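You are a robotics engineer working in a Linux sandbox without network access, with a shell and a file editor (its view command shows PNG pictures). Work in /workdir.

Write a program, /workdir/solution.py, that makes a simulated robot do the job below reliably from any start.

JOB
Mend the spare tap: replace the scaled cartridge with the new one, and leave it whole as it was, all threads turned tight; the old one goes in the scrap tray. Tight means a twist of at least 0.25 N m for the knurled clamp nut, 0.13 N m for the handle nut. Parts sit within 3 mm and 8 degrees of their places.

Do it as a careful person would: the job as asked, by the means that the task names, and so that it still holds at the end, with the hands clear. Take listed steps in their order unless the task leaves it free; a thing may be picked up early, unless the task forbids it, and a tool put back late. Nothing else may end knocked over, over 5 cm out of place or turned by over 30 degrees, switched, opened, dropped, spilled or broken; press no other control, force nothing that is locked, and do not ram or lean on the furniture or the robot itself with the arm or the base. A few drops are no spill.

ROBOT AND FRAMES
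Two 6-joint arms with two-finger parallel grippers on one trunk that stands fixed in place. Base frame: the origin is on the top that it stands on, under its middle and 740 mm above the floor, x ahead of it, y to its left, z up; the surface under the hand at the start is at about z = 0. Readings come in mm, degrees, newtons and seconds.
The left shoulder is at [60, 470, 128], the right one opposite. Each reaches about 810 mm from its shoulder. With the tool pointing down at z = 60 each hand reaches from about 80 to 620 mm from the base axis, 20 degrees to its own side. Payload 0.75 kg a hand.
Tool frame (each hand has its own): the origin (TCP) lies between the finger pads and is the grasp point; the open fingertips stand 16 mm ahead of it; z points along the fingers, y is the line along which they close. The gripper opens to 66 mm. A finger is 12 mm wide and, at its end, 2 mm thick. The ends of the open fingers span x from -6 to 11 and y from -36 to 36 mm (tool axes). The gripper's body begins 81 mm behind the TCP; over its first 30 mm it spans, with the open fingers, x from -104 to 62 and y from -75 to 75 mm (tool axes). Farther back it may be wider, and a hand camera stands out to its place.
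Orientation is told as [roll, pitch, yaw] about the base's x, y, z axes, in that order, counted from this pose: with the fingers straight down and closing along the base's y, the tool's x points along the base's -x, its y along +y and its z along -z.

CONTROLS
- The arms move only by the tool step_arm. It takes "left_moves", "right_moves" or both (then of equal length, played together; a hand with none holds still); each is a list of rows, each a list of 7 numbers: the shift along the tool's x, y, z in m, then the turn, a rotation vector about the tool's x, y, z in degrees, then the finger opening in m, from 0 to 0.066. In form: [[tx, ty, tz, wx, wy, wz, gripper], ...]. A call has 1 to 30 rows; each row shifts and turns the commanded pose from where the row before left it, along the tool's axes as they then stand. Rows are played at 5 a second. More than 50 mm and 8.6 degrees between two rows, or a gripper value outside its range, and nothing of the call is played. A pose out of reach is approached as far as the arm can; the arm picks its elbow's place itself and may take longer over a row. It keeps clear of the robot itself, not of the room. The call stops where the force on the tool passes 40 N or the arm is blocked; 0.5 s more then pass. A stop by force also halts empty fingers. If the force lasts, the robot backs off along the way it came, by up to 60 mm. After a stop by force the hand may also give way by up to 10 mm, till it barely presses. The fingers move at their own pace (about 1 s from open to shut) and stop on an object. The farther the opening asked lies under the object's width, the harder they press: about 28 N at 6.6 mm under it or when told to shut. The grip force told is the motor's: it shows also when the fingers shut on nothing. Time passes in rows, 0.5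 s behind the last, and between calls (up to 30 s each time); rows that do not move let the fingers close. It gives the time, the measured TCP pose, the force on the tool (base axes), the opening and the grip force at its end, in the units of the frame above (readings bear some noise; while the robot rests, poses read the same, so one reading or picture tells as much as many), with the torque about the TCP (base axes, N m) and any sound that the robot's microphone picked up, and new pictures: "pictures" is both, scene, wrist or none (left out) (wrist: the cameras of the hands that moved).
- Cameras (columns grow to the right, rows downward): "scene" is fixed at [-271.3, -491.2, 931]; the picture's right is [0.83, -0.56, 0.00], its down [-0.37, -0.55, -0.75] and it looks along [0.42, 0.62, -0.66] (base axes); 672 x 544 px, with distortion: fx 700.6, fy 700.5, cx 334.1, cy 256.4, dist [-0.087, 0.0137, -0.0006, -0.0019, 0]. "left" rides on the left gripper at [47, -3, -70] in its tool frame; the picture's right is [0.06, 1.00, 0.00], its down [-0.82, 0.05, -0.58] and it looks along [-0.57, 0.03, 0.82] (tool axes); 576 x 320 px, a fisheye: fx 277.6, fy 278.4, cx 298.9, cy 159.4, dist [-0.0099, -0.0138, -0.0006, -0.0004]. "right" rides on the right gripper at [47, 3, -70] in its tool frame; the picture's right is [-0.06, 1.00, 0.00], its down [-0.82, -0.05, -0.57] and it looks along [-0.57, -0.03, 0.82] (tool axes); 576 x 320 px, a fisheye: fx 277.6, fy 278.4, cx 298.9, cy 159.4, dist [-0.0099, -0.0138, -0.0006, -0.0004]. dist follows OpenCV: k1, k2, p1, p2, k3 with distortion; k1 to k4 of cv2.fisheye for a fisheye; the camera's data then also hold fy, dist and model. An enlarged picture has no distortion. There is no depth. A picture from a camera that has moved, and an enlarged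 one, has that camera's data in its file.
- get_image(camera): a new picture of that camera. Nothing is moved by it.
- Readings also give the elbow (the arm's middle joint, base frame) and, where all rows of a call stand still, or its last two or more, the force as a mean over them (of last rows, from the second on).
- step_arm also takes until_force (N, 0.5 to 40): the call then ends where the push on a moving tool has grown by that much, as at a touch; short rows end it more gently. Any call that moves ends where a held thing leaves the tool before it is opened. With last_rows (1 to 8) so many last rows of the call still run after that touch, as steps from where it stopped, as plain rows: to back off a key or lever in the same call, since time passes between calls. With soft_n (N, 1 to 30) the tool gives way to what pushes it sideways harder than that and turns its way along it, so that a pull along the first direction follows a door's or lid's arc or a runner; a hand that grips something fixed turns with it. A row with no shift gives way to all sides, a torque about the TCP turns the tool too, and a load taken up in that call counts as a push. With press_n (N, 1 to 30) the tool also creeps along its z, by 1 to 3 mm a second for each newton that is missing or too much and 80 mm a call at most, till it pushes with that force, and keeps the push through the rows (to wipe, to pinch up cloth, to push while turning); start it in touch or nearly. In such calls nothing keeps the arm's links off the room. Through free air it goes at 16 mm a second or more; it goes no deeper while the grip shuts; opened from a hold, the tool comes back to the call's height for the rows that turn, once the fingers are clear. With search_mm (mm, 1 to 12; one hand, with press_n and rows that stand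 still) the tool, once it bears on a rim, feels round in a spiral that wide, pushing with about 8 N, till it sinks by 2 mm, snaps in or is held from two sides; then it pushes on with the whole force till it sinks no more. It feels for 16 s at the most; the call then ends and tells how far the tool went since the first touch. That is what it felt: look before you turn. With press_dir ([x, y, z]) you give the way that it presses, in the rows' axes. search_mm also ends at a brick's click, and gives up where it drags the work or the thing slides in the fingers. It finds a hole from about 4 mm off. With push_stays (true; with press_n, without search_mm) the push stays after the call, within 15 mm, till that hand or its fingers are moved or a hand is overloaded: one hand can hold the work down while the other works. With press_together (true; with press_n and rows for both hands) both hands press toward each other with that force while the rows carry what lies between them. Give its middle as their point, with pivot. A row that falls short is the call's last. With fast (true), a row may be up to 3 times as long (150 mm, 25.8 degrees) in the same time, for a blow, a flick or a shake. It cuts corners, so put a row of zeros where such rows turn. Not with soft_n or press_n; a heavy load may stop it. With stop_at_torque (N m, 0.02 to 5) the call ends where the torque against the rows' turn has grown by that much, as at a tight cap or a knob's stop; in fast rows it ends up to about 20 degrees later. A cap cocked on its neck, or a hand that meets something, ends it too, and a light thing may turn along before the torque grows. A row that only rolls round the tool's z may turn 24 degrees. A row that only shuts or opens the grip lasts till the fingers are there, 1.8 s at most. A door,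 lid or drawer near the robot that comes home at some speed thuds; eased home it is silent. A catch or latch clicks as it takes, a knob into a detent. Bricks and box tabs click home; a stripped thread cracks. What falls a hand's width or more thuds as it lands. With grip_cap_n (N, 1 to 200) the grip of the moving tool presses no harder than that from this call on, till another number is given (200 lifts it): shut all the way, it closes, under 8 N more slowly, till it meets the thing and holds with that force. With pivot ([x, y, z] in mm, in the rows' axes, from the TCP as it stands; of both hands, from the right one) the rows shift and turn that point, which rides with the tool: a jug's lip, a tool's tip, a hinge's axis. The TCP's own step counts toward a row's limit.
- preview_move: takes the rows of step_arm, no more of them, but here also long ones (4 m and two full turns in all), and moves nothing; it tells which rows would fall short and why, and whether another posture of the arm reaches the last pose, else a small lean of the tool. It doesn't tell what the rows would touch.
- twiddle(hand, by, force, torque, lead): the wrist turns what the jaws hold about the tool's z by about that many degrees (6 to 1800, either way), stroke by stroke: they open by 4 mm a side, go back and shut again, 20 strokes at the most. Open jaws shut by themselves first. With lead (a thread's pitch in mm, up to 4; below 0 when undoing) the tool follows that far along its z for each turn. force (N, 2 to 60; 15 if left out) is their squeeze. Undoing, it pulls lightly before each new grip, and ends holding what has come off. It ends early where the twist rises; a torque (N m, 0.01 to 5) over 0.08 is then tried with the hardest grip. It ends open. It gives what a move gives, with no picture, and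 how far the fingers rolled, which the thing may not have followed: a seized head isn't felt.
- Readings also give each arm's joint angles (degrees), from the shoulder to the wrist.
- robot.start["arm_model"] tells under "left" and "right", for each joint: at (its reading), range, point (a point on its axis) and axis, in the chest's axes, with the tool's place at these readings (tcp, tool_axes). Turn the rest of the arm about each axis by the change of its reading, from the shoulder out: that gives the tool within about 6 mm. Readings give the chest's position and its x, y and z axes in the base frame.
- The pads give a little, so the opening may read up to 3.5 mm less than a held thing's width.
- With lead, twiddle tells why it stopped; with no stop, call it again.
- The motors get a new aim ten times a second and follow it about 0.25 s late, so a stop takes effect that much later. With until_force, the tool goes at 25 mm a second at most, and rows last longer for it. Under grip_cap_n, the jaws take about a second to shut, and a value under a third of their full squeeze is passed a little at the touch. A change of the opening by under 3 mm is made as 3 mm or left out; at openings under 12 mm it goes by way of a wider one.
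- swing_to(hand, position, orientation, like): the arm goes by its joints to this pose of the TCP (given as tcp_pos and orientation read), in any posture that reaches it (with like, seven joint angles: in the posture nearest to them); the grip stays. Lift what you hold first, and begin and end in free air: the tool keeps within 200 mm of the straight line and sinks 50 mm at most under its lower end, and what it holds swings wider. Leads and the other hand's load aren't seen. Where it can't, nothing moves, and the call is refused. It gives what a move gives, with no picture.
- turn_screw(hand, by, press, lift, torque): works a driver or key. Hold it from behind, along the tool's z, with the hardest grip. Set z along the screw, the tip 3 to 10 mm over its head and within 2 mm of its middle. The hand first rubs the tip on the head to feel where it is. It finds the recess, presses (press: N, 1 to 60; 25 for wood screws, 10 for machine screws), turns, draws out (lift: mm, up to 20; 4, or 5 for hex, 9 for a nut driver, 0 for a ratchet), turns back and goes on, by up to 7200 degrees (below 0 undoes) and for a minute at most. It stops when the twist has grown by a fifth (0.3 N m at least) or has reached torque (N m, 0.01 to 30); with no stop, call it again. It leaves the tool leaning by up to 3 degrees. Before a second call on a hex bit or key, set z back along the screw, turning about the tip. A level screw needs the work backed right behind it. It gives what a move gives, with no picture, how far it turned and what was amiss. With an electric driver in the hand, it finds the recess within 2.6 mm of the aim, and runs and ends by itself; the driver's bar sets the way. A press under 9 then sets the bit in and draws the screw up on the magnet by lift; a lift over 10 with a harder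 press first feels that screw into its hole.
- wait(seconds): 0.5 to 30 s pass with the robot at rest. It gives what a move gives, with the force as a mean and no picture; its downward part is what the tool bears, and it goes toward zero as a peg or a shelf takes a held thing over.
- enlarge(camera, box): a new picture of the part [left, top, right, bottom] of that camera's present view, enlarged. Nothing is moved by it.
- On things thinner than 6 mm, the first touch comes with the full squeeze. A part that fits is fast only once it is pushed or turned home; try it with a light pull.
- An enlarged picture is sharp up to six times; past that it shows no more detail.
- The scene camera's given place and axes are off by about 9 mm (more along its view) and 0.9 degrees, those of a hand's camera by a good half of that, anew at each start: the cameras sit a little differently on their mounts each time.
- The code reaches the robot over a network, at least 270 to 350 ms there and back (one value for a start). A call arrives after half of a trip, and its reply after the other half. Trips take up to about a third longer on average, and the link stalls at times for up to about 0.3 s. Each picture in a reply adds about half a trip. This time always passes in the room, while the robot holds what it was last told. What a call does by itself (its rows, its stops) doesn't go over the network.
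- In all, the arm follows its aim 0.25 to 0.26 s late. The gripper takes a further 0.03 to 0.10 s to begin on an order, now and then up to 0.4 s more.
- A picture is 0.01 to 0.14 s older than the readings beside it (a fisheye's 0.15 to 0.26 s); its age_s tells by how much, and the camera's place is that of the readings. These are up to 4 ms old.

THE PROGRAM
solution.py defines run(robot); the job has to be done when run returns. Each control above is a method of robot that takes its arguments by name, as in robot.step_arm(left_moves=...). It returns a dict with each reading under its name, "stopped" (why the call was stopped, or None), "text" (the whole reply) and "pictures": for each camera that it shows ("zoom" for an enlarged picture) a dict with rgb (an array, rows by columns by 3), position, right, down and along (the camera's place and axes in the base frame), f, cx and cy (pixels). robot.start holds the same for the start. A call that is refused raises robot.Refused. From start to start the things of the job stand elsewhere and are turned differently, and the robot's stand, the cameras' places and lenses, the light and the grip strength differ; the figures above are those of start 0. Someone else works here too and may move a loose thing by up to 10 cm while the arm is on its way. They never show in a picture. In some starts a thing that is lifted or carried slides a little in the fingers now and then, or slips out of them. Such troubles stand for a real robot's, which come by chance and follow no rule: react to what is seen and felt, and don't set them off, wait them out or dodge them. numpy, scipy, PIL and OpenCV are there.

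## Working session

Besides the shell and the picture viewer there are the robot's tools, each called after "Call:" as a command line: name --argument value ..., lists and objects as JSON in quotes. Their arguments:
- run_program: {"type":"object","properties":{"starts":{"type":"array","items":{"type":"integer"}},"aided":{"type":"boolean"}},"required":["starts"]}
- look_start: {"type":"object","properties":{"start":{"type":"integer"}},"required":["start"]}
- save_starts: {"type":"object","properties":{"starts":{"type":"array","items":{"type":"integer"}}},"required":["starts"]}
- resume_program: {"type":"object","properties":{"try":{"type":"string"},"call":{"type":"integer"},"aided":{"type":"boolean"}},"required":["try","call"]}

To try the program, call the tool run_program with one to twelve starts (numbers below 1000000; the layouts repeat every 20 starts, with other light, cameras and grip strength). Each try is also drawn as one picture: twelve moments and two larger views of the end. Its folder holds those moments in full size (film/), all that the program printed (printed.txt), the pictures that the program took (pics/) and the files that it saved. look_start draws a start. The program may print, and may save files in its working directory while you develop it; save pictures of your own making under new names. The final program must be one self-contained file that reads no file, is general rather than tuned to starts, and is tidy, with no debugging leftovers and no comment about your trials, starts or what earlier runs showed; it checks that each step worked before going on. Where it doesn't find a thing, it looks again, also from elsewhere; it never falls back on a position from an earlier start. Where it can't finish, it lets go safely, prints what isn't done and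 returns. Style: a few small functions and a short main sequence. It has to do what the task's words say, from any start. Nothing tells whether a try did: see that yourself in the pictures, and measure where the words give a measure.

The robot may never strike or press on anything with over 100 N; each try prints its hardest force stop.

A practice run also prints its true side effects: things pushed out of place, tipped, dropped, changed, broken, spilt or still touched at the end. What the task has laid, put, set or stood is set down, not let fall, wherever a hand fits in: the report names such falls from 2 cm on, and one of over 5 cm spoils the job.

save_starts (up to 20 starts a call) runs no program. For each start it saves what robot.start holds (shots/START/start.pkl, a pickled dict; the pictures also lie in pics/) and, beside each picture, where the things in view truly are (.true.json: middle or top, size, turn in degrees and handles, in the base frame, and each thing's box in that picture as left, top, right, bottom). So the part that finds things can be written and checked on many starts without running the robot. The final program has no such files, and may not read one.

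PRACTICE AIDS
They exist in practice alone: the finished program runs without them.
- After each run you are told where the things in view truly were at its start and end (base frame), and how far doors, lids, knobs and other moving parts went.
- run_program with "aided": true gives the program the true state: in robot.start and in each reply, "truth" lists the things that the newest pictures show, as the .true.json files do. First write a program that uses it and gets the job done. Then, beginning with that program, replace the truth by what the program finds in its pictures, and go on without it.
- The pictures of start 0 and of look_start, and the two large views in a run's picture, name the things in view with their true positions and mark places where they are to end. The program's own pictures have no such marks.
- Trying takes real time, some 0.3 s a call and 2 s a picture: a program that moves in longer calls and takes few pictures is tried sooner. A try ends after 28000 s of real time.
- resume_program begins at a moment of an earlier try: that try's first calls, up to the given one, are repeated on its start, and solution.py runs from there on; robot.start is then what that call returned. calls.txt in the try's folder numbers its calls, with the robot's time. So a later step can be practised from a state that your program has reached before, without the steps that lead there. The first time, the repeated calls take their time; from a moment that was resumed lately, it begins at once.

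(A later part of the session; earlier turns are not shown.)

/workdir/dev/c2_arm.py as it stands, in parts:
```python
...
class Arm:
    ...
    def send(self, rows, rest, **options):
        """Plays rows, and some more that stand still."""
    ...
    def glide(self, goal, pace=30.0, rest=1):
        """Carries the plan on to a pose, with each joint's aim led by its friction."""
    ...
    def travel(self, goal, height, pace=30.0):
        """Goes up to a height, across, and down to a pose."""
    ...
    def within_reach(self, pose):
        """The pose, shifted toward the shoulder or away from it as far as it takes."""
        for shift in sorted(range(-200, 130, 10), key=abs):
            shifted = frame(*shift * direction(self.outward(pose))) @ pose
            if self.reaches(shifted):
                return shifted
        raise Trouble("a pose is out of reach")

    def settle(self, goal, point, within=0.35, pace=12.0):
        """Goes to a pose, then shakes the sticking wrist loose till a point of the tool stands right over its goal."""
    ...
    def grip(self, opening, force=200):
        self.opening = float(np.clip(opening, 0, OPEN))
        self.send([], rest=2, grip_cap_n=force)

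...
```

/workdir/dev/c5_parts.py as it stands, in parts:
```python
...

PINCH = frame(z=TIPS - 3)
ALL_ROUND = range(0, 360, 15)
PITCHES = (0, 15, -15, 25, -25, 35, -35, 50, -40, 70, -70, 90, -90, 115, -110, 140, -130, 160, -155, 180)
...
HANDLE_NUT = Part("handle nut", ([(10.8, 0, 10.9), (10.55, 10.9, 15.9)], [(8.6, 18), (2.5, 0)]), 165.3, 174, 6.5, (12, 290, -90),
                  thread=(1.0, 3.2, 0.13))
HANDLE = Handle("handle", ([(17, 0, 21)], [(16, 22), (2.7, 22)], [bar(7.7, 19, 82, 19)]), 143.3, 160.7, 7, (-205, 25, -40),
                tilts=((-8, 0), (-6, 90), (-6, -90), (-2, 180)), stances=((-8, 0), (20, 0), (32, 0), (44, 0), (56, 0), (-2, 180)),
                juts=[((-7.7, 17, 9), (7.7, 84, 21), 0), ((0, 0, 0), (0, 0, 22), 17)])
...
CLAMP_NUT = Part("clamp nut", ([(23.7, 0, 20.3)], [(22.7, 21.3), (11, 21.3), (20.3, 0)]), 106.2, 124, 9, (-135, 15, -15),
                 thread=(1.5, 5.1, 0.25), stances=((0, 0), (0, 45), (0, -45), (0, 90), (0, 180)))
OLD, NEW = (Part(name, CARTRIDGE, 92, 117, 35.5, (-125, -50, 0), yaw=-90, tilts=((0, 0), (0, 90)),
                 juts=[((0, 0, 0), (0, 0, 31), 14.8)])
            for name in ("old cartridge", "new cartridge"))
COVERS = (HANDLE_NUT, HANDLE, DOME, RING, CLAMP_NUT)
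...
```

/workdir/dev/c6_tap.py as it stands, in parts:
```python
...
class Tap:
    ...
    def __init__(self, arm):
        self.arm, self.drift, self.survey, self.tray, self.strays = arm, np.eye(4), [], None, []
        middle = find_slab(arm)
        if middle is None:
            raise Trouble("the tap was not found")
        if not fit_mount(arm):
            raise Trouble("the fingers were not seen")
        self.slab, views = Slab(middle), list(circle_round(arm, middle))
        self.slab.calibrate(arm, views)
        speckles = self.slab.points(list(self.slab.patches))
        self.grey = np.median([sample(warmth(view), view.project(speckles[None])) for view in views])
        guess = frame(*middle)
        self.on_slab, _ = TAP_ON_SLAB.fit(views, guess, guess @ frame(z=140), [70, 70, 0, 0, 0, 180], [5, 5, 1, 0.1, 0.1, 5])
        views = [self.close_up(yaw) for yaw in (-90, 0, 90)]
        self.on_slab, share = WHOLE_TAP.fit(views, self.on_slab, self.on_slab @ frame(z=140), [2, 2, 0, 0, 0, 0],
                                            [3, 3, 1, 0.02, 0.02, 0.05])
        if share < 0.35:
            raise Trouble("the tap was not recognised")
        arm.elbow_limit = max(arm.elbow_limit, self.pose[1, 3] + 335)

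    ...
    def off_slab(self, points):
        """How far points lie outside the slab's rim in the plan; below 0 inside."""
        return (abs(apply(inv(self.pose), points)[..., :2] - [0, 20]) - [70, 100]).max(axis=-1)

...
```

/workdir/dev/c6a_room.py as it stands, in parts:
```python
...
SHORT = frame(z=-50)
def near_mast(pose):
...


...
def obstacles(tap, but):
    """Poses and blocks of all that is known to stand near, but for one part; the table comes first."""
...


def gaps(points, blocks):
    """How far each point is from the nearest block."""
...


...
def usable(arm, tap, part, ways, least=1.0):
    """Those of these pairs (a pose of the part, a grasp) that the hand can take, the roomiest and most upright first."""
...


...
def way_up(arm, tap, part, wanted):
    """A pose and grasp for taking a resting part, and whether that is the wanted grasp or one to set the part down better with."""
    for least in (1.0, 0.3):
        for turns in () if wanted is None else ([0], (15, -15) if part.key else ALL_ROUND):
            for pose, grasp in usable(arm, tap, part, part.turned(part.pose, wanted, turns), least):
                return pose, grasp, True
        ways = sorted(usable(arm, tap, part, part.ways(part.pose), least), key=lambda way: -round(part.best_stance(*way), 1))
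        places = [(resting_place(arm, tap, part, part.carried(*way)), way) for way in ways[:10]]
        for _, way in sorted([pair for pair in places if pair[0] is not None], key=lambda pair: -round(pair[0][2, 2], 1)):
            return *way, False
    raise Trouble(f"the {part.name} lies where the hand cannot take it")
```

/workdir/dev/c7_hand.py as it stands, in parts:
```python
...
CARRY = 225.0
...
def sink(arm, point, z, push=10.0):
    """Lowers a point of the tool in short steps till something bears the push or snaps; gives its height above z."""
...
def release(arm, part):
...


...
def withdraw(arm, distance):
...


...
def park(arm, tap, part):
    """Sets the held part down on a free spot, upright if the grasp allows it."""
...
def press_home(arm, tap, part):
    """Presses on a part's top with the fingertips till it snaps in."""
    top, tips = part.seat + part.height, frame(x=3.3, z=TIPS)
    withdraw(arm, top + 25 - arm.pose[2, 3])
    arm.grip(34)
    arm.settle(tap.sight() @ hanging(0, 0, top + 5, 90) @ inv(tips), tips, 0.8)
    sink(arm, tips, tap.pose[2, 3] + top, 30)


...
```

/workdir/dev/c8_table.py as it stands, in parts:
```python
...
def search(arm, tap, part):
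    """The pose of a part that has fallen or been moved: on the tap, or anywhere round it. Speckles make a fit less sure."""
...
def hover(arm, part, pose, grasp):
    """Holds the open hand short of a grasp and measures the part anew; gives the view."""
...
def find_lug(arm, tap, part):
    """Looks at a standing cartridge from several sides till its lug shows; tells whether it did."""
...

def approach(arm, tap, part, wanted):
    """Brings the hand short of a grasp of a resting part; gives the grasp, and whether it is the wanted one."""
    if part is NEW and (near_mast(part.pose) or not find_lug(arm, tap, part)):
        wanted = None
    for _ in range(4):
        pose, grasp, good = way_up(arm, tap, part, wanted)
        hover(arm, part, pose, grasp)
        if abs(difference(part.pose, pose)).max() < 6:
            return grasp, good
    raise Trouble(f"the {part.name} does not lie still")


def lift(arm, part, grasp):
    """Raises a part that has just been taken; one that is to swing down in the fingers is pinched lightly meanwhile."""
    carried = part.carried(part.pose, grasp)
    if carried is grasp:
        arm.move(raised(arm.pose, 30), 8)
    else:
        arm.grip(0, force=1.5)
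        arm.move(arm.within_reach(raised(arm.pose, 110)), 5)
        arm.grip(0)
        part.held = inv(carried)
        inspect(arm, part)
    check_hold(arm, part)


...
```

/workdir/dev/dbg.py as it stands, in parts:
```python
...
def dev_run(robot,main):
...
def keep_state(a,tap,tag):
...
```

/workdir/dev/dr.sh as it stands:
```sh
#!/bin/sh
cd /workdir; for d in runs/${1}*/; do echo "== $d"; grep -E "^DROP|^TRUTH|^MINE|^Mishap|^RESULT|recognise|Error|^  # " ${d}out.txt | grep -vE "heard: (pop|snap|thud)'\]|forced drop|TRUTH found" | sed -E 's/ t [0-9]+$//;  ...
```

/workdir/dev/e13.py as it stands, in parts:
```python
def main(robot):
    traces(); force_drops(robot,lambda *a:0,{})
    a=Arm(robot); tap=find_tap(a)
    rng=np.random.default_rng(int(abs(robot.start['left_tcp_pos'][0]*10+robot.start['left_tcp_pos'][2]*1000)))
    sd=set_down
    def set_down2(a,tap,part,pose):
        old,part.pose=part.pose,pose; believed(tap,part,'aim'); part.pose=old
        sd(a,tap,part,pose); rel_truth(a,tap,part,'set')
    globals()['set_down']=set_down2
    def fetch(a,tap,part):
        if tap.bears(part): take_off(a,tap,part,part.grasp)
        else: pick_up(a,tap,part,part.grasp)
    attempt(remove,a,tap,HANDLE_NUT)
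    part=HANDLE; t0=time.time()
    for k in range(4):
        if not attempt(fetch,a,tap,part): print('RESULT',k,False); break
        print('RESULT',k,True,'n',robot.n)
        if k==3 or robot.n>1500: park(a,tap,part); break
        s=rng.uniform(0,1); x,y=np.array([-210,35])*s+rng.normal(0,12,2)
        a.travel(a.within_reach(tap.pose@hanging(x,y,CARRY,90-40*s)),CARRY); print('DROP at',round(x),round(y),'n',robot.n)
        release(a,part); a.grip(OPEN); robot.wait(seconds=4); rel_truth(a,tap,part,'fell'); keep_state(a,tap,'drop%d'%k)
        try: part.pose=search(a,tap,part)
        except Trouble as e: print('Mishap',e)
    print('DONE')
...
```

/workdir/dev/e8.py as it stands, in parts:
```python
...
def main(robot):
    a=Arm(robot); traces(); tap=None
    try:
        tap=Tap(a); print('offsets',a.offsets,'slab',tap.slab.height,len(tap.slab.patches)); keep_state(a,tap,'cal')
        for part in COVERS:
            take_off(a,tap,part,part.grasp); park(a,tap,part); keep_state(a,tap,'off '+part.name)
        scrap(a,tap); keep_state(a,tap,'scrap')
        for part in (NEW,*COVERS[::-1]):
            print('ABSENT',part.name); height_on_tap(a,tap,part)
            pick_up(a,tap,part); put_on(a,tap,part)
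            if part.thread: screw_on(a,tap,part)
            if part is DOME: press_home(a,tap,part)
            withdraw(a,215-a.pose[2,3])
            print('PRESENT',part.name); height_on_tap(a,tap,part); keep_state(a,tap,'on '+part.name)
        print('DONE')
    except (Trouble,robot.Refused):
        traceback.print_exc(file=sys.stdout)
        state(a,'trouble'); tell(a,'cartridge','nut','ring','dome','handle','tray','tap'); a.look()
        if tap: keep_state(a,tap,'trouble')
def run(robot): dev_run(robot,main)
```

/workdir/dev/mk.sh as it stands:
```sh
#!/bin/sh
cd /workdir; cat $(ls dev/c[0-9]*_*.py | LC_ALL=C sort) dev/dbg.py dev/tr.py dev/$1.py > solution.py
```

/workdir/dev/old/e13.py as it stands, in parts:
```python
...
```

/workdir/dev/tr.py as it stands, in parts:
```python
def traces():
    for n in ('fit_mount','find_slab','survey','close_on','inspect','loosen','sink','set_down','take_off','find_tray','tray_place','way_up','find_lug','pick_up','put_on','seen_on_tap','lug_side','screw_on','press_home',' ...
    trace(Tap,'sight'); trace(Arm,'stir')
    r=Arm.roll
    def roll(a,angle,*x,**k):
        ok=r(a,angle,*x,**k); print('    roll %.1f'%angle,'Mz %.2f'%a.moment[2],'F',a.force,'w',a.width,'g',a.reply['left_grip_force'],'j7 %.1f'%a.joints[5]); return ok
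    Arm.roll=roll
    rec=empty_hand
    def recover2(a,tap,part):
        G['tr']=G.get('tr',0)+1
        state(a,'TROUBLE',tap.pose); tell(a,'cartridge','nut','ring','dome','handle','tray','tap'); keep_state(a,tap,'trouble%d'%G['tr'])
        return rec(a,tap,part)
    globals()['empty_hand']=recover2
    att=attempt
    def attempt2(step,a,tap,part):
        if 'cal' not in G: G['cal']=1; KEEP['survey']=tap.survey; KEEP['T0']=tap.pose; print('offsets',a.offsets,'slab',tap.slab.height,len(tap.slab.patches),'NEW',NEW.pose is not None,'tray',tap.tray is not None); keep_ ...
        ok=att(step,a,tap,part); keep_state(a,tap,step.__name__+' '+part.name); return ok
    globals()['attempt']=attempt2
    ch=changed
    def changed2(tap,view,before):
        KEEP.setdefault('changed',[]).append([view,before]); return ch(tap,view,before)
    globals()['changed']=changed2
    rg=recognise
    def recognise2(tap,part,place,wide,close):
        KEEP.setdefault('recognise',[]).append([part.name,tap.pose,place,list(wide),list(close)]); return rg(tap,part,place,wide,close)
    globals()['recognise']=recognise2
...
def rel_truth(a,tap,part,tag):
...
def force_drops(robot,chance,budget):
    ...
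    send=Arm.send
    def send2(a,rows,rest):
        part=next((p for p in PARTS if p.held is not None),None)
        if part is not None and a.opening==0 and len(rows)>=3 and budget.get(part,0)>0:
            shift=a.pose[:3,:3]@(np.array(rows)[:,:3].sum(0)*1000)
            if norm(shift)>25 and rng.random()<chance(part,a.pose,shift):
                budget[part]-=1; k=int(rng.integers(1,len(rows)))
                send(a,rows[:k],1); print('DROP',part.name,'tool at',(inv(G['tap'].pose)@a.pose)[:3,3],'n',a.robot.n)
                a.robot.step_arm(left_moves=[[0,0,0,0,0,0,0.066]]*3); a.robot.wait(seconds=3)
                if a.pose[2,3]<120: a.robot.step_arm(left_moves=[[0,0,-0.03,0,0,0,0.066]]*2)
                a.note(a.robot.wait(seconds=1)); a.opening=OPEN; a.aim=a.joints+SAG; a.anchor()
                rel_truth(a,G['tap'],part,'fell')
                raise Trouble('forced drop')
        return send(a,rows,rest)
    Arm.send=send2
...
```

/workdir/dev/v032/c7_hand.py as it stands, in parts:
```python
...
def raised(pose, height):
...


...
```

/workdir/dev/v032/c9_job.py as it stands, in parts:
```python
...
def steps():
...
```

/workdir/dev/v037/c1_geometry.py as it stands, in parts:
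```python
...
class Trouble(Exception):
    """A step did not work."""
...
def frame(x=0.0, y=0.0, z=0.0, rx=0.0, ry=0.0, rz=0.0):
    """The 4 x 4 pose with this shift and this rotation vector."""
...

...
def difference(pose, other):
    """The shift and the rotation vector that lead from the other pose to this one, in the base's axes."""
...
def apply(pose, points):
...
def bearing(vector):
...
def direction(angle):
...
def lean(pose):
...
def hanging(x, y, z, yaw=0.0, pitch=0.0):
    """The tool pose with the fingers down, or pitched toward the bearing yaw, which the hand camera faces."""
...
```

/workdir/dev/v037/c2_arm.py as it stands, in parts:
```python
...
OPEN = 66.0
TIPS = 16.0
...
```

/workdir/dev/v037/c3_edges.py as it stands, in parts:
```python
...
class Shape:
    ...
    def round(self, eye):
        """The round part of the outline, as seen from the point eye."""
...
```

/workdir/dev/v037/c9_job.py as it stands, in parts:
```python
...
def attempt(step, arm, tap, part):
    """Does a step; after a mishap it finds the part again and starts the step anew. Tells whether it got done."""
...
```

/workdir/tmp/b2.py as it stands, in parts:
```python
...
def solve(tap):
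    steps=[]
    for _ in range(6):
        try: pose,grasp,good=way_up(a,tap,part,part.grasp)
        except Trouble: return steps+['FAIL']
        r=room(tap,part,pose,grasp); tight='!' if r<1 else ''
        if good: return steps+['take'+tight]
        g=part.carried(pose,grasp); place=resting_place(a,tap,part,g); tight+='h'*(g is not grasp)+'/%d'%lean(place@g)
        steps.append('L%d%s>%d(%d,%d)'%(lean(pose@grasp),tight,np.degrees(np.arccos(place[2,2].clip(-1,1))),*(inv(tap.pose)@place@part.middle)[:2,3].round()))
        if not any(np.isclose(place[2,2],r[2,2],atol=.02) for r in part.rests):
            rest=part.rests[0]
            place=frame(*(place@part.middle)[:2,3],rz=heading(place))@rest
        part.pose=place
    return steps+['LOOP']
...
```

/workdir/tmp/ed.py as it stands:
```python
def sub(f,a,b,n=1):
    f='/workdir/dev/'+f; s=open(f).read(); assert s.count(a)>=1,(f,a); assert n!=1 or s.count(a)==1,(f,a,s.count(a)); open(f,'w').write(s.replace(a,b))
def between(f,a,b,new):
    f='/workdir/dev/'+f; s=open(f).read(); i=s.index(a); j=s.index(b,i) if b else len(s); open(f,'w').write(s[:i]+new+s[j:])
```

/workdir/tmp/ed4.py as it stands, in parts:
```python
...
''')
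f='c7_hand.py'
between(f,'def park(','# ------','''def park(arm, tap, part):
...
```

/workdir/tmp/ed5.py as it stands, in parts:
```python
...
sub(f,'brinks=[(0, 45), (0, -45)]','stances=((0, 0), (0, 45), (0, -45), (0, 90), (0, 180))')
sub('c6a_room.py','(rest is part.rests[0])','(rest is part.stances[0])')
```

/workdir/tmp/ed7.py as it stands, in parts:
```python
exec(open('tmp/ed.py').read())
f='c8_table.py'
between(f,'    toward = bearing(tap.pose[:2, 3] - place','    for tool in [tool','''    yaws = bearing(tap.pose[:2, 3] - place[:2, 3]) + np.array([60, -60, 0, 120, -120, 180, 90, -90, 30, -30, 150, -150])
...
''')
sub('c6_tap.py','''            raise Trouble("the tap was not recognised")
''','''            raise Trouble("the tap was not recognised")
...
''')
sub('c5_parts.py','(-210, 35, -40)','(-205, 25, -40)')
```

```bash
cd /workdir && python3 - <<'E'
exec(open('tmp/ed.py').read())
sub('c6_tap.py','guess = frame(*middle)','guess = frame(*speckles[:, :2].mean(axis=0))')
sub('tr.py',"'way_up','find_lug'","'way_up','lift','find_lug'")
E
sh dev/mk.sh e13 && python3 -c "import solution"
```

```text
(no output)
```

Call:
run_program --starts '[40,42,43,45,46,47]' --aided true

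```text
start 40: the program ran to its end; ended at 141 s after 64 calls; force stops 0; side effects: none; picture: runs/041_start40/film.png
truly, at the start (base frame, mm): new cartridge middle [69.0, 69.0, 41.0], turned -1.0 degrees; tap handle middle [270.0, 237.0, 154.0], turned -180.0 degrees; dome cover middle [270.0, 202.0, 117.0], turned 180.0 degrees; handle nut middle [270.0, 203.0, 174.0], turned -180.0 degrees; scrap top [287.0, -13.0, 4.0], turned 125.0 degrees; water filter base middle [270.0, -518.0, 34.0], turned -90.0 degrees; spare tap body middle [270.0, 243.0, 58.0], turned 180.0 degrees; housing seal middle [405.0, -427.0, 19.0], turned -90.0 degrees; housing seal middle [405.0, -517.0, 19.0], turned -90.0 degrees; sediment cartridge middle [305.0, -282.0, 50.0], turned -90.0 degrees; seal rest middle [405.0, -517.0, 8.0], turned -90.0 degrees; carbon cartridge middle [205.0, -282.0, 50.0], turned -90.0 degrees; mineral cartridge middle [405.0, -282.0, 50.0], turned -90.0 degrees; housing seal middle [405.0, -607.0, 19.0], turned -90.0 degrees; leaflet middle [576.0, -517.0, 133.0], turned -90.0 degrees; flow knob middle [325.0, -203.0, 13.0], turned -90.0 degrees
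truly, at the end (base frame, mm): new cartridge middle [69.0, 69.0, 41.0], turned -1.0 degrees; tap handle middle [270.0, 237.0, 154.0], turned -180.0 degrees; dome cover middle [270.0, 202.0, 117.0], turned 180.0 degrees; handle nut middle [270.0, 203.0, 174.0], turned -180.0 degrees; scrap top [287.0, -13.0, 4.0], turned 125.0 degrees; spare tap body middle [270.0, 243.0, 58.0], turned 180.0 degrees; scrap tray middle [287.0, -13.0, 11.0], turned 125.0 degrees; leaflet middle [524.0, 92.0, 133.0], turned -97.0 degrees; water filter base middle [270.0, -518.0, 34.0], turned -90.0 degrees; housing seal middle [405.0, -427.0, 19.0], turned -90.0 degrees; housing seal middle [405.0, -517.0, 19.0], turned -90.0 degrees; sediment cartridge middle [305.0, -282.0, 50.0], turned -90.0 degrees; seal rest middle [405.0, -517.0, 8.0], turned -90.0 degrees; carbon cartridge middle [205.0, -282.0, 50.0], turned -90.0 degrees; mineral cartridge middle [405.0, -282.0, 50.0], turned -90.0 degrees; housing seal middle [405.0, -607.0, 19.0], turned -90.0 degrees

start 42: the program ran to its end; ended at 140 s after 59 calls; force stops 0; side effects: none; picture: runs/041_start42/film.png
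truly, at the start (base frame, mm): new cartridge middle [136.0, 37.0, 41.0], turned -163.0 degrees; tap handle middle [320.0, 237.0, 154.0], turned -180.0 degrees; dome cover middle [320.0, 202.0, 117.0], turned 180.0 degrees; handle nut middle [320.0, 203.0, 174.0], turned -180.0 degrees; scrap top [327.0, -46.0, 4.0], turned -112.0 degrees; water filter base middle [320.0, -518.0, 34.0], turned -90.0 degrees; spare tap body middle [320.0, 243.0, 58.0], turned 180.0 degrees; carbon cartridge middle [255.0, -282.0, 50.0], turned -90.0 degrees; sediment cartridge middle [355.0, -282.0, 50.0], turned -90.0 degrees; housing seal middle [455.0, -427.0, 19.0], turned -90.0 degrees; housing seal middle [455.0, -517.0, 19.0], turned -90.0 degrees; seal rest middle [455.0, -517.0, 8.0], turned -90.0 degrees; mineral cartridge middle [455.0, -282.0, 50.0], turned -90.0 degrees; housing seal middle [455.0, -607.0, 19.0], turned -90.0 degrees; leaflet middle [626.0, -517.0, 133.0], turned -90.0 degrees; leaflet middle [607.0, 255.0, 133.0], turned -89.0 degrees
truly, at the end (base frame, mm): new cartridge middle [136.0, 37.0, 41.0], turned -163.0 degrees; tap handle middle [320.0, 237.0, 154.0], turned -180.0 degrees; dome cover middle [320.0, 202.0, 117.0], turned 180.0 degrees; handle nut middle [320.0, 203.0, 174.0], turned -180.0 degrees; scrap top [327.0, -46.0, 4.0], turned -112.0 degrees; spare tap body middle [320.0, 243.0, 58.0], turned 180.0 degrees; leaflet middle [607.0, 255.0, 133.0], turned -89.0 degrees; water filter base middle [320.0, -518.0, 34.0], turned -90.0 degrees; scrap tray middle [327.0, -46.0, 11.0], turned -112.0 degrees; carbon cartridge middle [255.0, -282.0, 50.0], turned -90.0 degrees; sediment cartridge middle [355.0, -282.0, 50.0], turned -90.0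 degrees; housing seal middle [455.0, -427.0, 19.0], turned -90.0 degrees; housing seal middle [455.0, -517.0, 19.0], turned -90.0 degrees; seal rest middle [455.0, -517.0, 8.0], turned -90.0 degrees; mineral cartridge middle [455.0, -282.0, 50.0], turned -90.0 degrees; housing seal middle [455.0, -607.0, 19.0], turned -90.0 degrees

start 43: the program ran to its end; ended at 149 s after 67 calls; force stops 0; side effects: none; picture: runs/041_start43/film.png
truly, at the start (base frame, mm): new cartridge middle [224.0, -13.0, 41.0], turned -42.0 degrees; tap handle middle [270.0, 187.0, 154.0], turned -180.0 degrees; dome cover middle [270.0, 152.0, 117.0], turned 180.0 degrees; handle nut middle [270.0, 153.0, 174.0], turned -180.0 degrees; scrap top [361.0, -62.0, 4.0], turned -88.0 degrees; spare tap body middle [270.0, 193.0, 58.0], turned 180.0 degrees; sediment cartridge middle [305.0, -332.0, 50.0], turned -90.0 degrees; water filter base middle [270.0, -568.0, 34.0], turned -90.0 degrees; carbon cartridge middle [205.0, -332.0, 50.0], turned -90.0 degrees; housing seal middle [405.0, -477.0, 19.0], turned -90.0 degrees; mineral cartridge middle [405.0, -332.0, 50.0], turned -90.0 degrees; housing seal middle [405.0, -567.0, 19.0], turned -90.0 degrees; seal rest middle [405.0, -567.0, 8.0], turned -90.0 degrees; leaflet middle [549.0, 255.0, 133.0], turned -86.0 degrees; housing seal middle [405.0, -658.0, 19.0], turned -90.0 degrees; leaflet middle [576.0, -567.0, 133.0], turned -90.0 degrees
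truly, at the end (base frame, mm): new cartridge middle [224.0, -13.0, 41.0], turned -42.0 degrees; tap handle middle [270.0, 187.0, 154.0], turned -180.0 degrees; dome cover middle [270.0, 152.0, 117.0], turned 180.0 degrees; handle nut middle [270.0, 153.0, 174.0], turned -180.0 degrees; scrap top [361.0, -62.0, 4.0], turned -88.0 degrees; spare tap body middle [270.0, 193.0, 58.0], turned 180.0 degrees; scrap tray middle [361.0, -62.0, 11.0], turned -88.0 degrees; sediment cartridge middle [305.0, -332.0, 50.0], turned -90.0 degrees; leaflet middle [549.0, 255.0, 133.0], turned -86.0 degrees; water filter base middle [270.0, -568.0, 34.0], turned -90.0 degrees; carbon cartridge middle [205.0, -332.0, 50.0], turned -90.0 degrees; housing seal middle [405.0, -477.0, 19.0], turned -90.0 degrees; mineral cartridge middle [405.0, -332.0, 50.0], turned -90.0 degrees; housing seal middle [405.0, -567.0, 19.0], turned -90.0 degrees; seal rest middle [405.0, -567.0, 8.0], turned -90.0 degrees; housing seal middle [405.0, -658.0, 19.0], turned -90.0 degrees

start 45: the program ran to its end; ended at 149 s after 66 calls; force stops 0; side effects: none; picture: runs/041_start45/film.png
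truly, at the start (base frame, mm): new cartridge middle [170.0, 42.0, 41.0], turned 70.0 degrees; tap handle middle [270.0, 237.0, 154.0], turned -180.0 degrees; dome cover middle [270.0, 202.0, 117.0], turned 180.0 degrees; handle nut middle [270.0, 203.0, 174.0], turned -180.0 degrees; scrap top [314.0, -1.0, 4.0], turned -40.0 degrees; water filter base middle [270.0, -518.0, 34.0], turned -90.0 degrees; housing seal middle [405.0, -427.0, 19.0], turned -90.0 degrees; housing seal middle [405.0, -517.0, 19.0], turned -90.0 degrees; sediment cartridge middle [305.0, -282.0, 50.0], turned -90.0 degrees; seal rest middle [405.0, -517.0, 8.0], turned -90.0 degrees; spare tap body middle [270.0, 243.0, 58.0], turned 180.0 degrees; carbon cartridge middle [205.0, -282.0, 50.0], turned -90.0 degrees; mineral cartridge middle [405.0, -282.0, 50.0], turned -90.0 degrees; housing seal middle [405.0, -607.0, 19.0], turned -90.0 degrees; leaflet middle [531.0, 283.0, 133.0], turned -89.0 degrees; leaflet middle [576.0, -517.0, 133.0], turned -90.0 degrees
truly, at the end (base frame, mm): new cartridge middle [170.0, 42.0, 41.0], turned 70.0 degrees; tap handle middle [270.0, 237.0, 154.0], turned -180.0 degrees; dome cover middle [270.0, 202.0, 117.0], turned 180.0 degrees; handle nut middle [270.0, 203.0, 174.0], turned -180.0 degrees; scrap top [314.0, -1.0, 4.0], turned -40.0 degrees; spare tap body middle [270.0, 243.0, 58.0], turned 180.0 degrees; scrap tray middle [314.0, -1.0, 11.0], turned -40.0 degrees; leaflet middle [531.0, 283.0, 133.0], turned -89.0 degrees; water filter base middle [270.0, -518.0, 34.0], turned -90.0 degrees; housing seal middle [405.0, -427.0, 19.0], turned -90.0 degrees; housing seal middle [405.0, -517.0, 19.0], turned -90.0 degrees; sediment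 cartridge middle [305.0, -282.0, 50.0], turned -90.0 degrees; seal rest middle [405.0, -517.0, 8.0], turned -90.0 degrees; carbon cartridge middle [205.0, -282.0, 50.0], turned -90.0 degrees; mineral cartridge middle [405.0, -282.0, 50.0], turned -90.0 degrees; housing seal middle [405.0, -607.0, 19.0], turned -90.0 degrees

start 46: the program ran to its end; ended at 152 s after 71 calls; force stops 0; side effects: none; picture: runs/041_start46/film.png
truly, at the start (base frame, mm): new cartridge middle [128.0, -53.0, 41.0], turned 131.0 degrees; tap handle middle [270.0, 187.0, 154.0], turned -180.0 degrees; dome cover middle [270.0, 152.0, 117.0], turned 180.0 degrees; handle nut middle [270.0, 153.0, 174.0], turned -180.0 degrees; scrap top [338.0, -22.0, 4.0], turned -85.0 degrees; spare tap body middle [270.0, 193.0, 58.0], turned 180.0 degrees; sediment cartridge middle [305.0, -332.0, 50.0], turned -90.0 degrees; water filter base middle [270.0, -568.0, 34.0], turned -90.0 degrees; carbon cartridge middle [205.0, -332.0, 50.0], turned -90.0 degrees; housing seal middle [405.0, -477.0, 19.0], turned -90.0 degrees; mineral cartridge middle [405.0, -332.0, 50.0], turned -90.0 degrees; housing seal middle [405.0, -567.0, 19.0], turned -90.0 degrees; leaflet middle [545.0, 161.0, 133.0], turned -82.0 degrees; seal rest middle [405.0, -567.0, 8.0], turned -90.0 degrees; leaflet middle [576.0, -567.0, 133.0], turned -90.0 degrees; housing seal middle [405.0, -658.0, 19.0], turned -90.0 degrees
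truly, at the end (base frame, mm): new cartridge middle [128.0, -53.0, 41.0], turned 131.0 degrees; tap handle middle [270.0, 187.0, 154.0], turned -180.0 degrees; dome cover middle [270.0, 152.0, 117.0], turned 180.0 degrees; handle nut middle [270.0, 153.0, 174.0], turned -180.0 degrees; scrap top [338.0, -22.0, 4.0], turned -85.0 degrees; spare tap body middle [270.0, 193.0, 58.0], turned 180.0 degrees; scrap tray middle [338.0, -22.0, 11.0], turned -85.0 degrees; leaflet middle [545.0, 161.0, 133.0], turned -82.0 degrees; sediment cartridge middle [305.0, -332.0, 50.0], turned -90.0 degrees; water filter base middle [270.0, -568.0, 34.0], turned -90.0 degrees; carbon cartridge middle [205.0, -332.0, 50.0], turned -90.0 degrees; housing seal middle [405.0, -477.0, 19.0], turned -90.0 degrees; mineral cartridge middle [405.0, -332.0, 50.0], turned -90.0 degrees; housing seal middle [405.0, -567.0, 19.0], turned -90.0 degrees; seal rest middle [405.0, -567.0, 8.0], turned -90.0 degrees; leaflet middle [576.0, -567.0, 133.0], turned -90.0 degrees

start 47: the program ran to its end; ended at 160 s after 74 calls; force stops 0; side effects: none; picture: runs/041_start47/film.png
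truly, at the start (base frame, mm): new cartridge middle [264.0, -24.0, 41.0], turned 81.0 degrees; tap handle middle [320.0, 187.0, 154.0], turned -180.0 degrees; dome cover middle [320.0, 152.0, 117.0], turned 180.0 degrees; handle nut middle [320.0, 153.0, 174.0], turned -180.0 degrees; scrap top [428.0, -22.0, 4.0], turned -104.0 degrees; spare tap body middle [320.0, 193.0, 58.0], turned 180.0 degrees; carbon cartridge middle [255.0, -332.0, 50.0], turned -90.0 degrees; sediment cartridge middle [355.0, -332.0, 50.0], turned -90.0 degrees; water filter base middle [320.0, -568.0, 34.0], turned -90.0 degrees; housing seal middle [455.0, -477.0, 19.0], turned -90.0 degrees; housing seal middle [455.0, -567.0, 19.0], turned -90.0 degrees; seal rest middle [455.0, -567.0, 8.0], turned -90.0 degrees; leaflet middle [595.0, 281.0, 133.0], turned -86.0 degrees; inlet elbow middle [275.0, -244.0, 18.0], turned -90.0 degrees; flow knob middle [375.0, -253.0, 13.0], turned -90.0 degrees; housing seal middle [455.0, -658.0, 19.0], turned -90.0 degrees
truly, at the end (base frame, mm): new cartridge middle [264.0, -24.0, 41.0], turned 81.0 degrees; tap handle middle [320.0, 187.0, 154.0], turned -180.0 degrees; dome cover middle [320.0, 152.0, 117.0], turned 180.0 degrees; handle nut middle [320.0, 153.0, 174.0], turned -180.0 degrees; scrap top [428.0, -22.0, 4.0], turned -104.0 degrees; spare tap body middle [320.0, 193.0, 58.0], turned 180.0 degrees; scrap tray middle [428.0, -22.0, 11.0], turned -104.0 degrees; carbon cartridge middle [255.0, -332.0, 50.0], turned -90.0 degrees; sediment cartridge middle [355.0, -332.0, 50.0], turned -90.0 degrees; leaflet middle [595.0, 281.0, 133.0], turned -86.0 degrees; water filter base middle [320.0, -568.0, 34.0], turned -90.0 degrees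; housing seal middle [455.0, -477.0, 19.0], turned -90.0 degrees; housing seal middle [455.0, -567.0, 19.0], turned -90.0 degrees; seal rest middle [455.0, -567.0, 8.0], turned -90.0 degrees; inlet elbow middle [275.0, -244.0, 18.0], turned -90.0 degrees; flow knob middle [375.0, -253.0, 13.0], turned -90.0 degrees
```

```bash
cd /workdir; sh dev/dr.sh 041 120 | grep -v "handle nut\|-> (None"
```

```text
== runs/041_start40/
 close_on RAISES TypeError("force_drops.<locals>.send2() got an unexpected keyword argument 'grip_cap_n'") n 64
 take_off RAISES TypeError("force_drops.<locals>.send2() got an unexpected keyword argument 'grip_cap_n'") n 64
TypeError: force_drops.<locals>.send2() got an unexpected keyword argument 'grip_cap_n'
== runs/041_start42/
 close_on RAISES TypeError("force_drops.<locals>.send2() got an unexpected keyword argument 'grip_cap_n'") n 59
 take_off RAISES TypeError("force_drops.<locals>.send2() got an unexpected keyword argument 'grip_cap_n'") n 59
TypeError: force_drops.<locals>.send2() got an unexpected keyword argument 'grip_cap_n'
== runs/041_start43/
 close_on RAISES TypeError("force_drops.<locals>.send2() got an unexpected keyword argument 'grip_cap_n'") n 67
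 take_off RAISES TypeError("force_drops.<locals>.send2() got an unexpected keyword argument 'grip_cap_n'") n 67
TypeError: force_drops.<locals>.send2() got an unexpected keyword argument 'grip_cap_n'
== runs/041_start45/
 close_on RAISES TypeError("force_drops.<locals>.send2() got an unexpected keyword argument 'grip_cap_n'") n 66
 take_off RAISES TypeError("force_drops.<locals>.send2() got an unexpected keyword argument 'grip_cap_n'") n 66
TypeError: force_drops.<locals>.send2() got an unexpected keyword argument 'grip_cap_n'
== runs/041_start46/
 close_on RAISES TypeError("force_drops.<locals>.send2() got an unexpected keyword argument 'grip_cap_n'") n 71
 take_off RAISES TypeError("force_drops.<locals>.send2() got an unexpected keyword argument 'grip_cap_n'") n 71
TypeError: force_drops.<locals>.send2() got an unexpected keyword argument 'grip_cap_n'
== runs/041_start47/
 close_on RAISES TypeError("force_drops.<locals>.send2() got an unexpected keyword argument 'grip_cap_n'") n 74
 take_off RAISES TypeError("force_drops.<locals>.send2() got an unexpected keyword argument 'grip_cap_n'") n 74
TypeError: force_drops.<locals>.send2() got an unexpected keyword argument 'grip_cap_n'
```

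```bash
cd /workdir && cat > tmp/ed8.py <<'E'
exec(open('tmp/ed.py').read())
sub('tr.py','def send2(a,rows,rest):','def send2(a,rows,rest,**o):')
sub('tr.py','return send(a,rows,rest)','return send(a,rows,rest,**o)')
sub('tr.py',"'lift',","'lift','drag',")
sub('c5_parts.py','PINCH = frame(z=TIPS - 3)\n','PINCH, TIP = frame(z=TIPS - 3), frame(x=3.3, z=TIPS)\n')
sub('c7_hand.py','''    top, tips = part.seat + part.height, frame(x=3.3, z=TIPS)
''','''    top = part.seat + part.height
''')
sub('c7_hand.py','@ inv(tips), tips, 0.8)','@ inv(TIP), TIP, 0.8)')
sub('c7_hand.py','sink(arm, tips, tap','sink(arm, TIP, tap')
sub('c6a_room.py','''    raise Trouble(f"the {part.name} lies where the hand cannot take it")
''','''

def way_out(arm, tap, part):
    """For drawing a part into the open: the tool pose with the fingertips on its top, and the shift that frees it best."""
    points = apply(part.pose, part.points)
    body = points[norm(part.points[:, :2], axis=1) < part.radius + 0.1]
    top = frame(*(body.min(axis=0) + body.max(axis=0))[:2] / 2, body[:, 2].max())
    higher = [(pose, block) for pose, block in obstacles(tap, part) if pose[2, 3] + block[1][2] > points[:, 2].min() + 8]
    shifts = [frame(*45 * direction(angle)) for angle in ALL_ROUND]
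    shifts.sort(key=lambda shift: -sum(gaps(points + share * shift[:3, 3], higher).min() for share in (0.2, 0.5, 1)))
    ways = [(part.pose, inv(part.pose) @ top @ hanging(0, 0, 2, yaw, pitch) @ inv(TIP)) for yaw in ALL_ROUND for pitch in (0, 25, 45)]
    for shift, (pose, grasp) in itertools.product(shifts[:3], usable(arm, tap, part, ways)):
        if any(usable(arm, tap, part, [(shift @ pose, grasp)])):
            return pose @ grasp, shift
    raise Trouble(f"the {part.name} lies where the hand cannot take it")
''')
sub('c6a_room.py','''"""A pose and grasp for taking a resting part, and whether that is the wanted grasp or one to set the part down better with."""''',
 '''"""A pose and grasp for taking a resting part, and whether it is the wanted grasp or one to set it down better; or None."""''')
between('c8_table.py','def approach(','def lift','''def drag(arm, tap, part):
    """Draws a part that the fingers cannot get round into the open, with their shut tips on its top."""
    tool, shift = way_out(arm, tap, part)
    arm.travel(tool @ SHORT, CARRY)
    arm.grip(0)
    arm.settle(raised(tool, 6), TIP, within=1.0)
    sink(arm, TIP, (tool @ TIP)[2, 3] - 2)
    arm.glide(shift @ arm.planned, 5)
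    withdraw(arm, 50)
    part.pose = shift @ part.pose
    part.pose = search(arm, tap, part)


def approach(arm, tap, part, wanted):
    """Brings the hand short of a grasp of a resting part; gives the grasp, and whether it is the wanted one."""
    if part is NEW and (near_mast(part.pose) or not find_lug(arm, tap, part)):
        wanted = None
    for _ in range(6):
        way = way_up(arm, tap, part, wanted)
        if way is None:
            drag(arm, tap, part)
            continue
        hover(arm, part, *way[:2])
        if abs(difference(part.pose, way[0])).max() < 6:
            return way[1:]
    raise Trouble(f"the {part.name} does not lie still")


''')
s=open('tmp/b2.py').read()
s=s.replace("        try: pose,grasp,good=way_up(a,tap,part,part.grasp)\n        except Trouble: return steps+['FAIL']","""        w=way_up(a,tap,part,part.grasp)
        if w is None:
            try: tool,shift=way_out(a,tap,part)
            except Trouble: return steps+['FAIL']
            part.pose=shift@part.pose; steps.append('DRAG%d/%d'%(bearing(shift[:2,3]),lean(tool)))
            if tap.off_slab(part.pose[:3,3])>0 and part.pose[2,3]>32 and (part.pose@part.middle)[2,3]>38: part.pose=raised(part.pose,-33)
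            continue
        pose,grasp,good=w""")
open('tmp/b2.py','w').write(s)
E
python3 tmp/ed8.py; timeout 500 python3 tmp/b2.py CLAMP_NUT 40 1 | grep -E "FAIL|LOOP|DRAG" & timeout 500 python3 tmp/b2.py HANDLE 50 1 | grep -E "FAIL|LOOP|DRAG"; wait
```

```text
13 rest 1 slab (-63,60,y99) DRAG180/0 L0!/45>45(-150,-20) take 1s
1 rest 1 slab (-2,-83,y-149) DRAG-120/24 DRAG-120/24 L6h/59>32(-150,-20) take 1s
7 rest 1      (30,-91,y-70) DRAG-135/0 L6!h/59>32(-150,-20) take 1s
12 rest 2      (-131,-60,y-17) DRAG-59/0 DRAG-120/0 DRAG-90/24 L6!h/59>32(-130,40) take 2s
13 rest 0      (-109,50,y33) DRAG180/24 take 2s
12 rest 0      (-112,-15,y138) DRAG-120/24 take! 3s
8 rest 1 slab (-49,-21,y-19) DRAG165/25 DRAG180/0 L6h/59>32(-150,-20) take 2s
9 rest 2      (-136,-26,y-115) DRAG180/0 L6h/59>32(-150,-20) take 1s
```

```bash
cd /workdir && python3 - <<'E'
s=open('dev/e13.py').read()
i=s.index("    attempt(remove,a,tap,HANDLE_NUT)")
s=s[:i]+'''    for part in COVERS:
      if part not in (HANDLE,CLAMP_NUT):
        if not attempt(remove,a,tap,part): break
        continue
      n0=robot.n
      for k in range(4):
        if not attempt(fetch,a,tap,part):
            print('RESULT',k,False); release(a,part); a.grip(OPEN); break
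        print('RESULT',k,True,'n',robot.n)
        if k==3 or robot.n>n0+500: park(a,tap,part); break
        s=rng.uniform(0,1); x,y=np.array(part.spot[:2])*s+rng.normal(0,12,2)
        a.travel(a.within_reach(tap.pose@hanging(x,y,CARRY,90-40*s)),CARRY); print('DROP at',round(x),round(y),'n',robot.n)
        release(a,part); a.grip(OPEN); robot.wait(seconds=4); rel_truth(a,tap,part,'fell'); keep_state(a,tap,'drop%s%d'%(part.name[0],k))
        try: part.pose=search(a,tap,part)
        except Trouble as e: print('Mishap',e)
      if part is HANDLE and part.pose[2,3]>80: break
    print('DONE')
def run(robot): dev_run(robot,main)
'''
open('dev/e13.py','w').write(s)
E
sh dev/mk.sh e13 && python3 -c "import solution"
```

```text
(no output)
```

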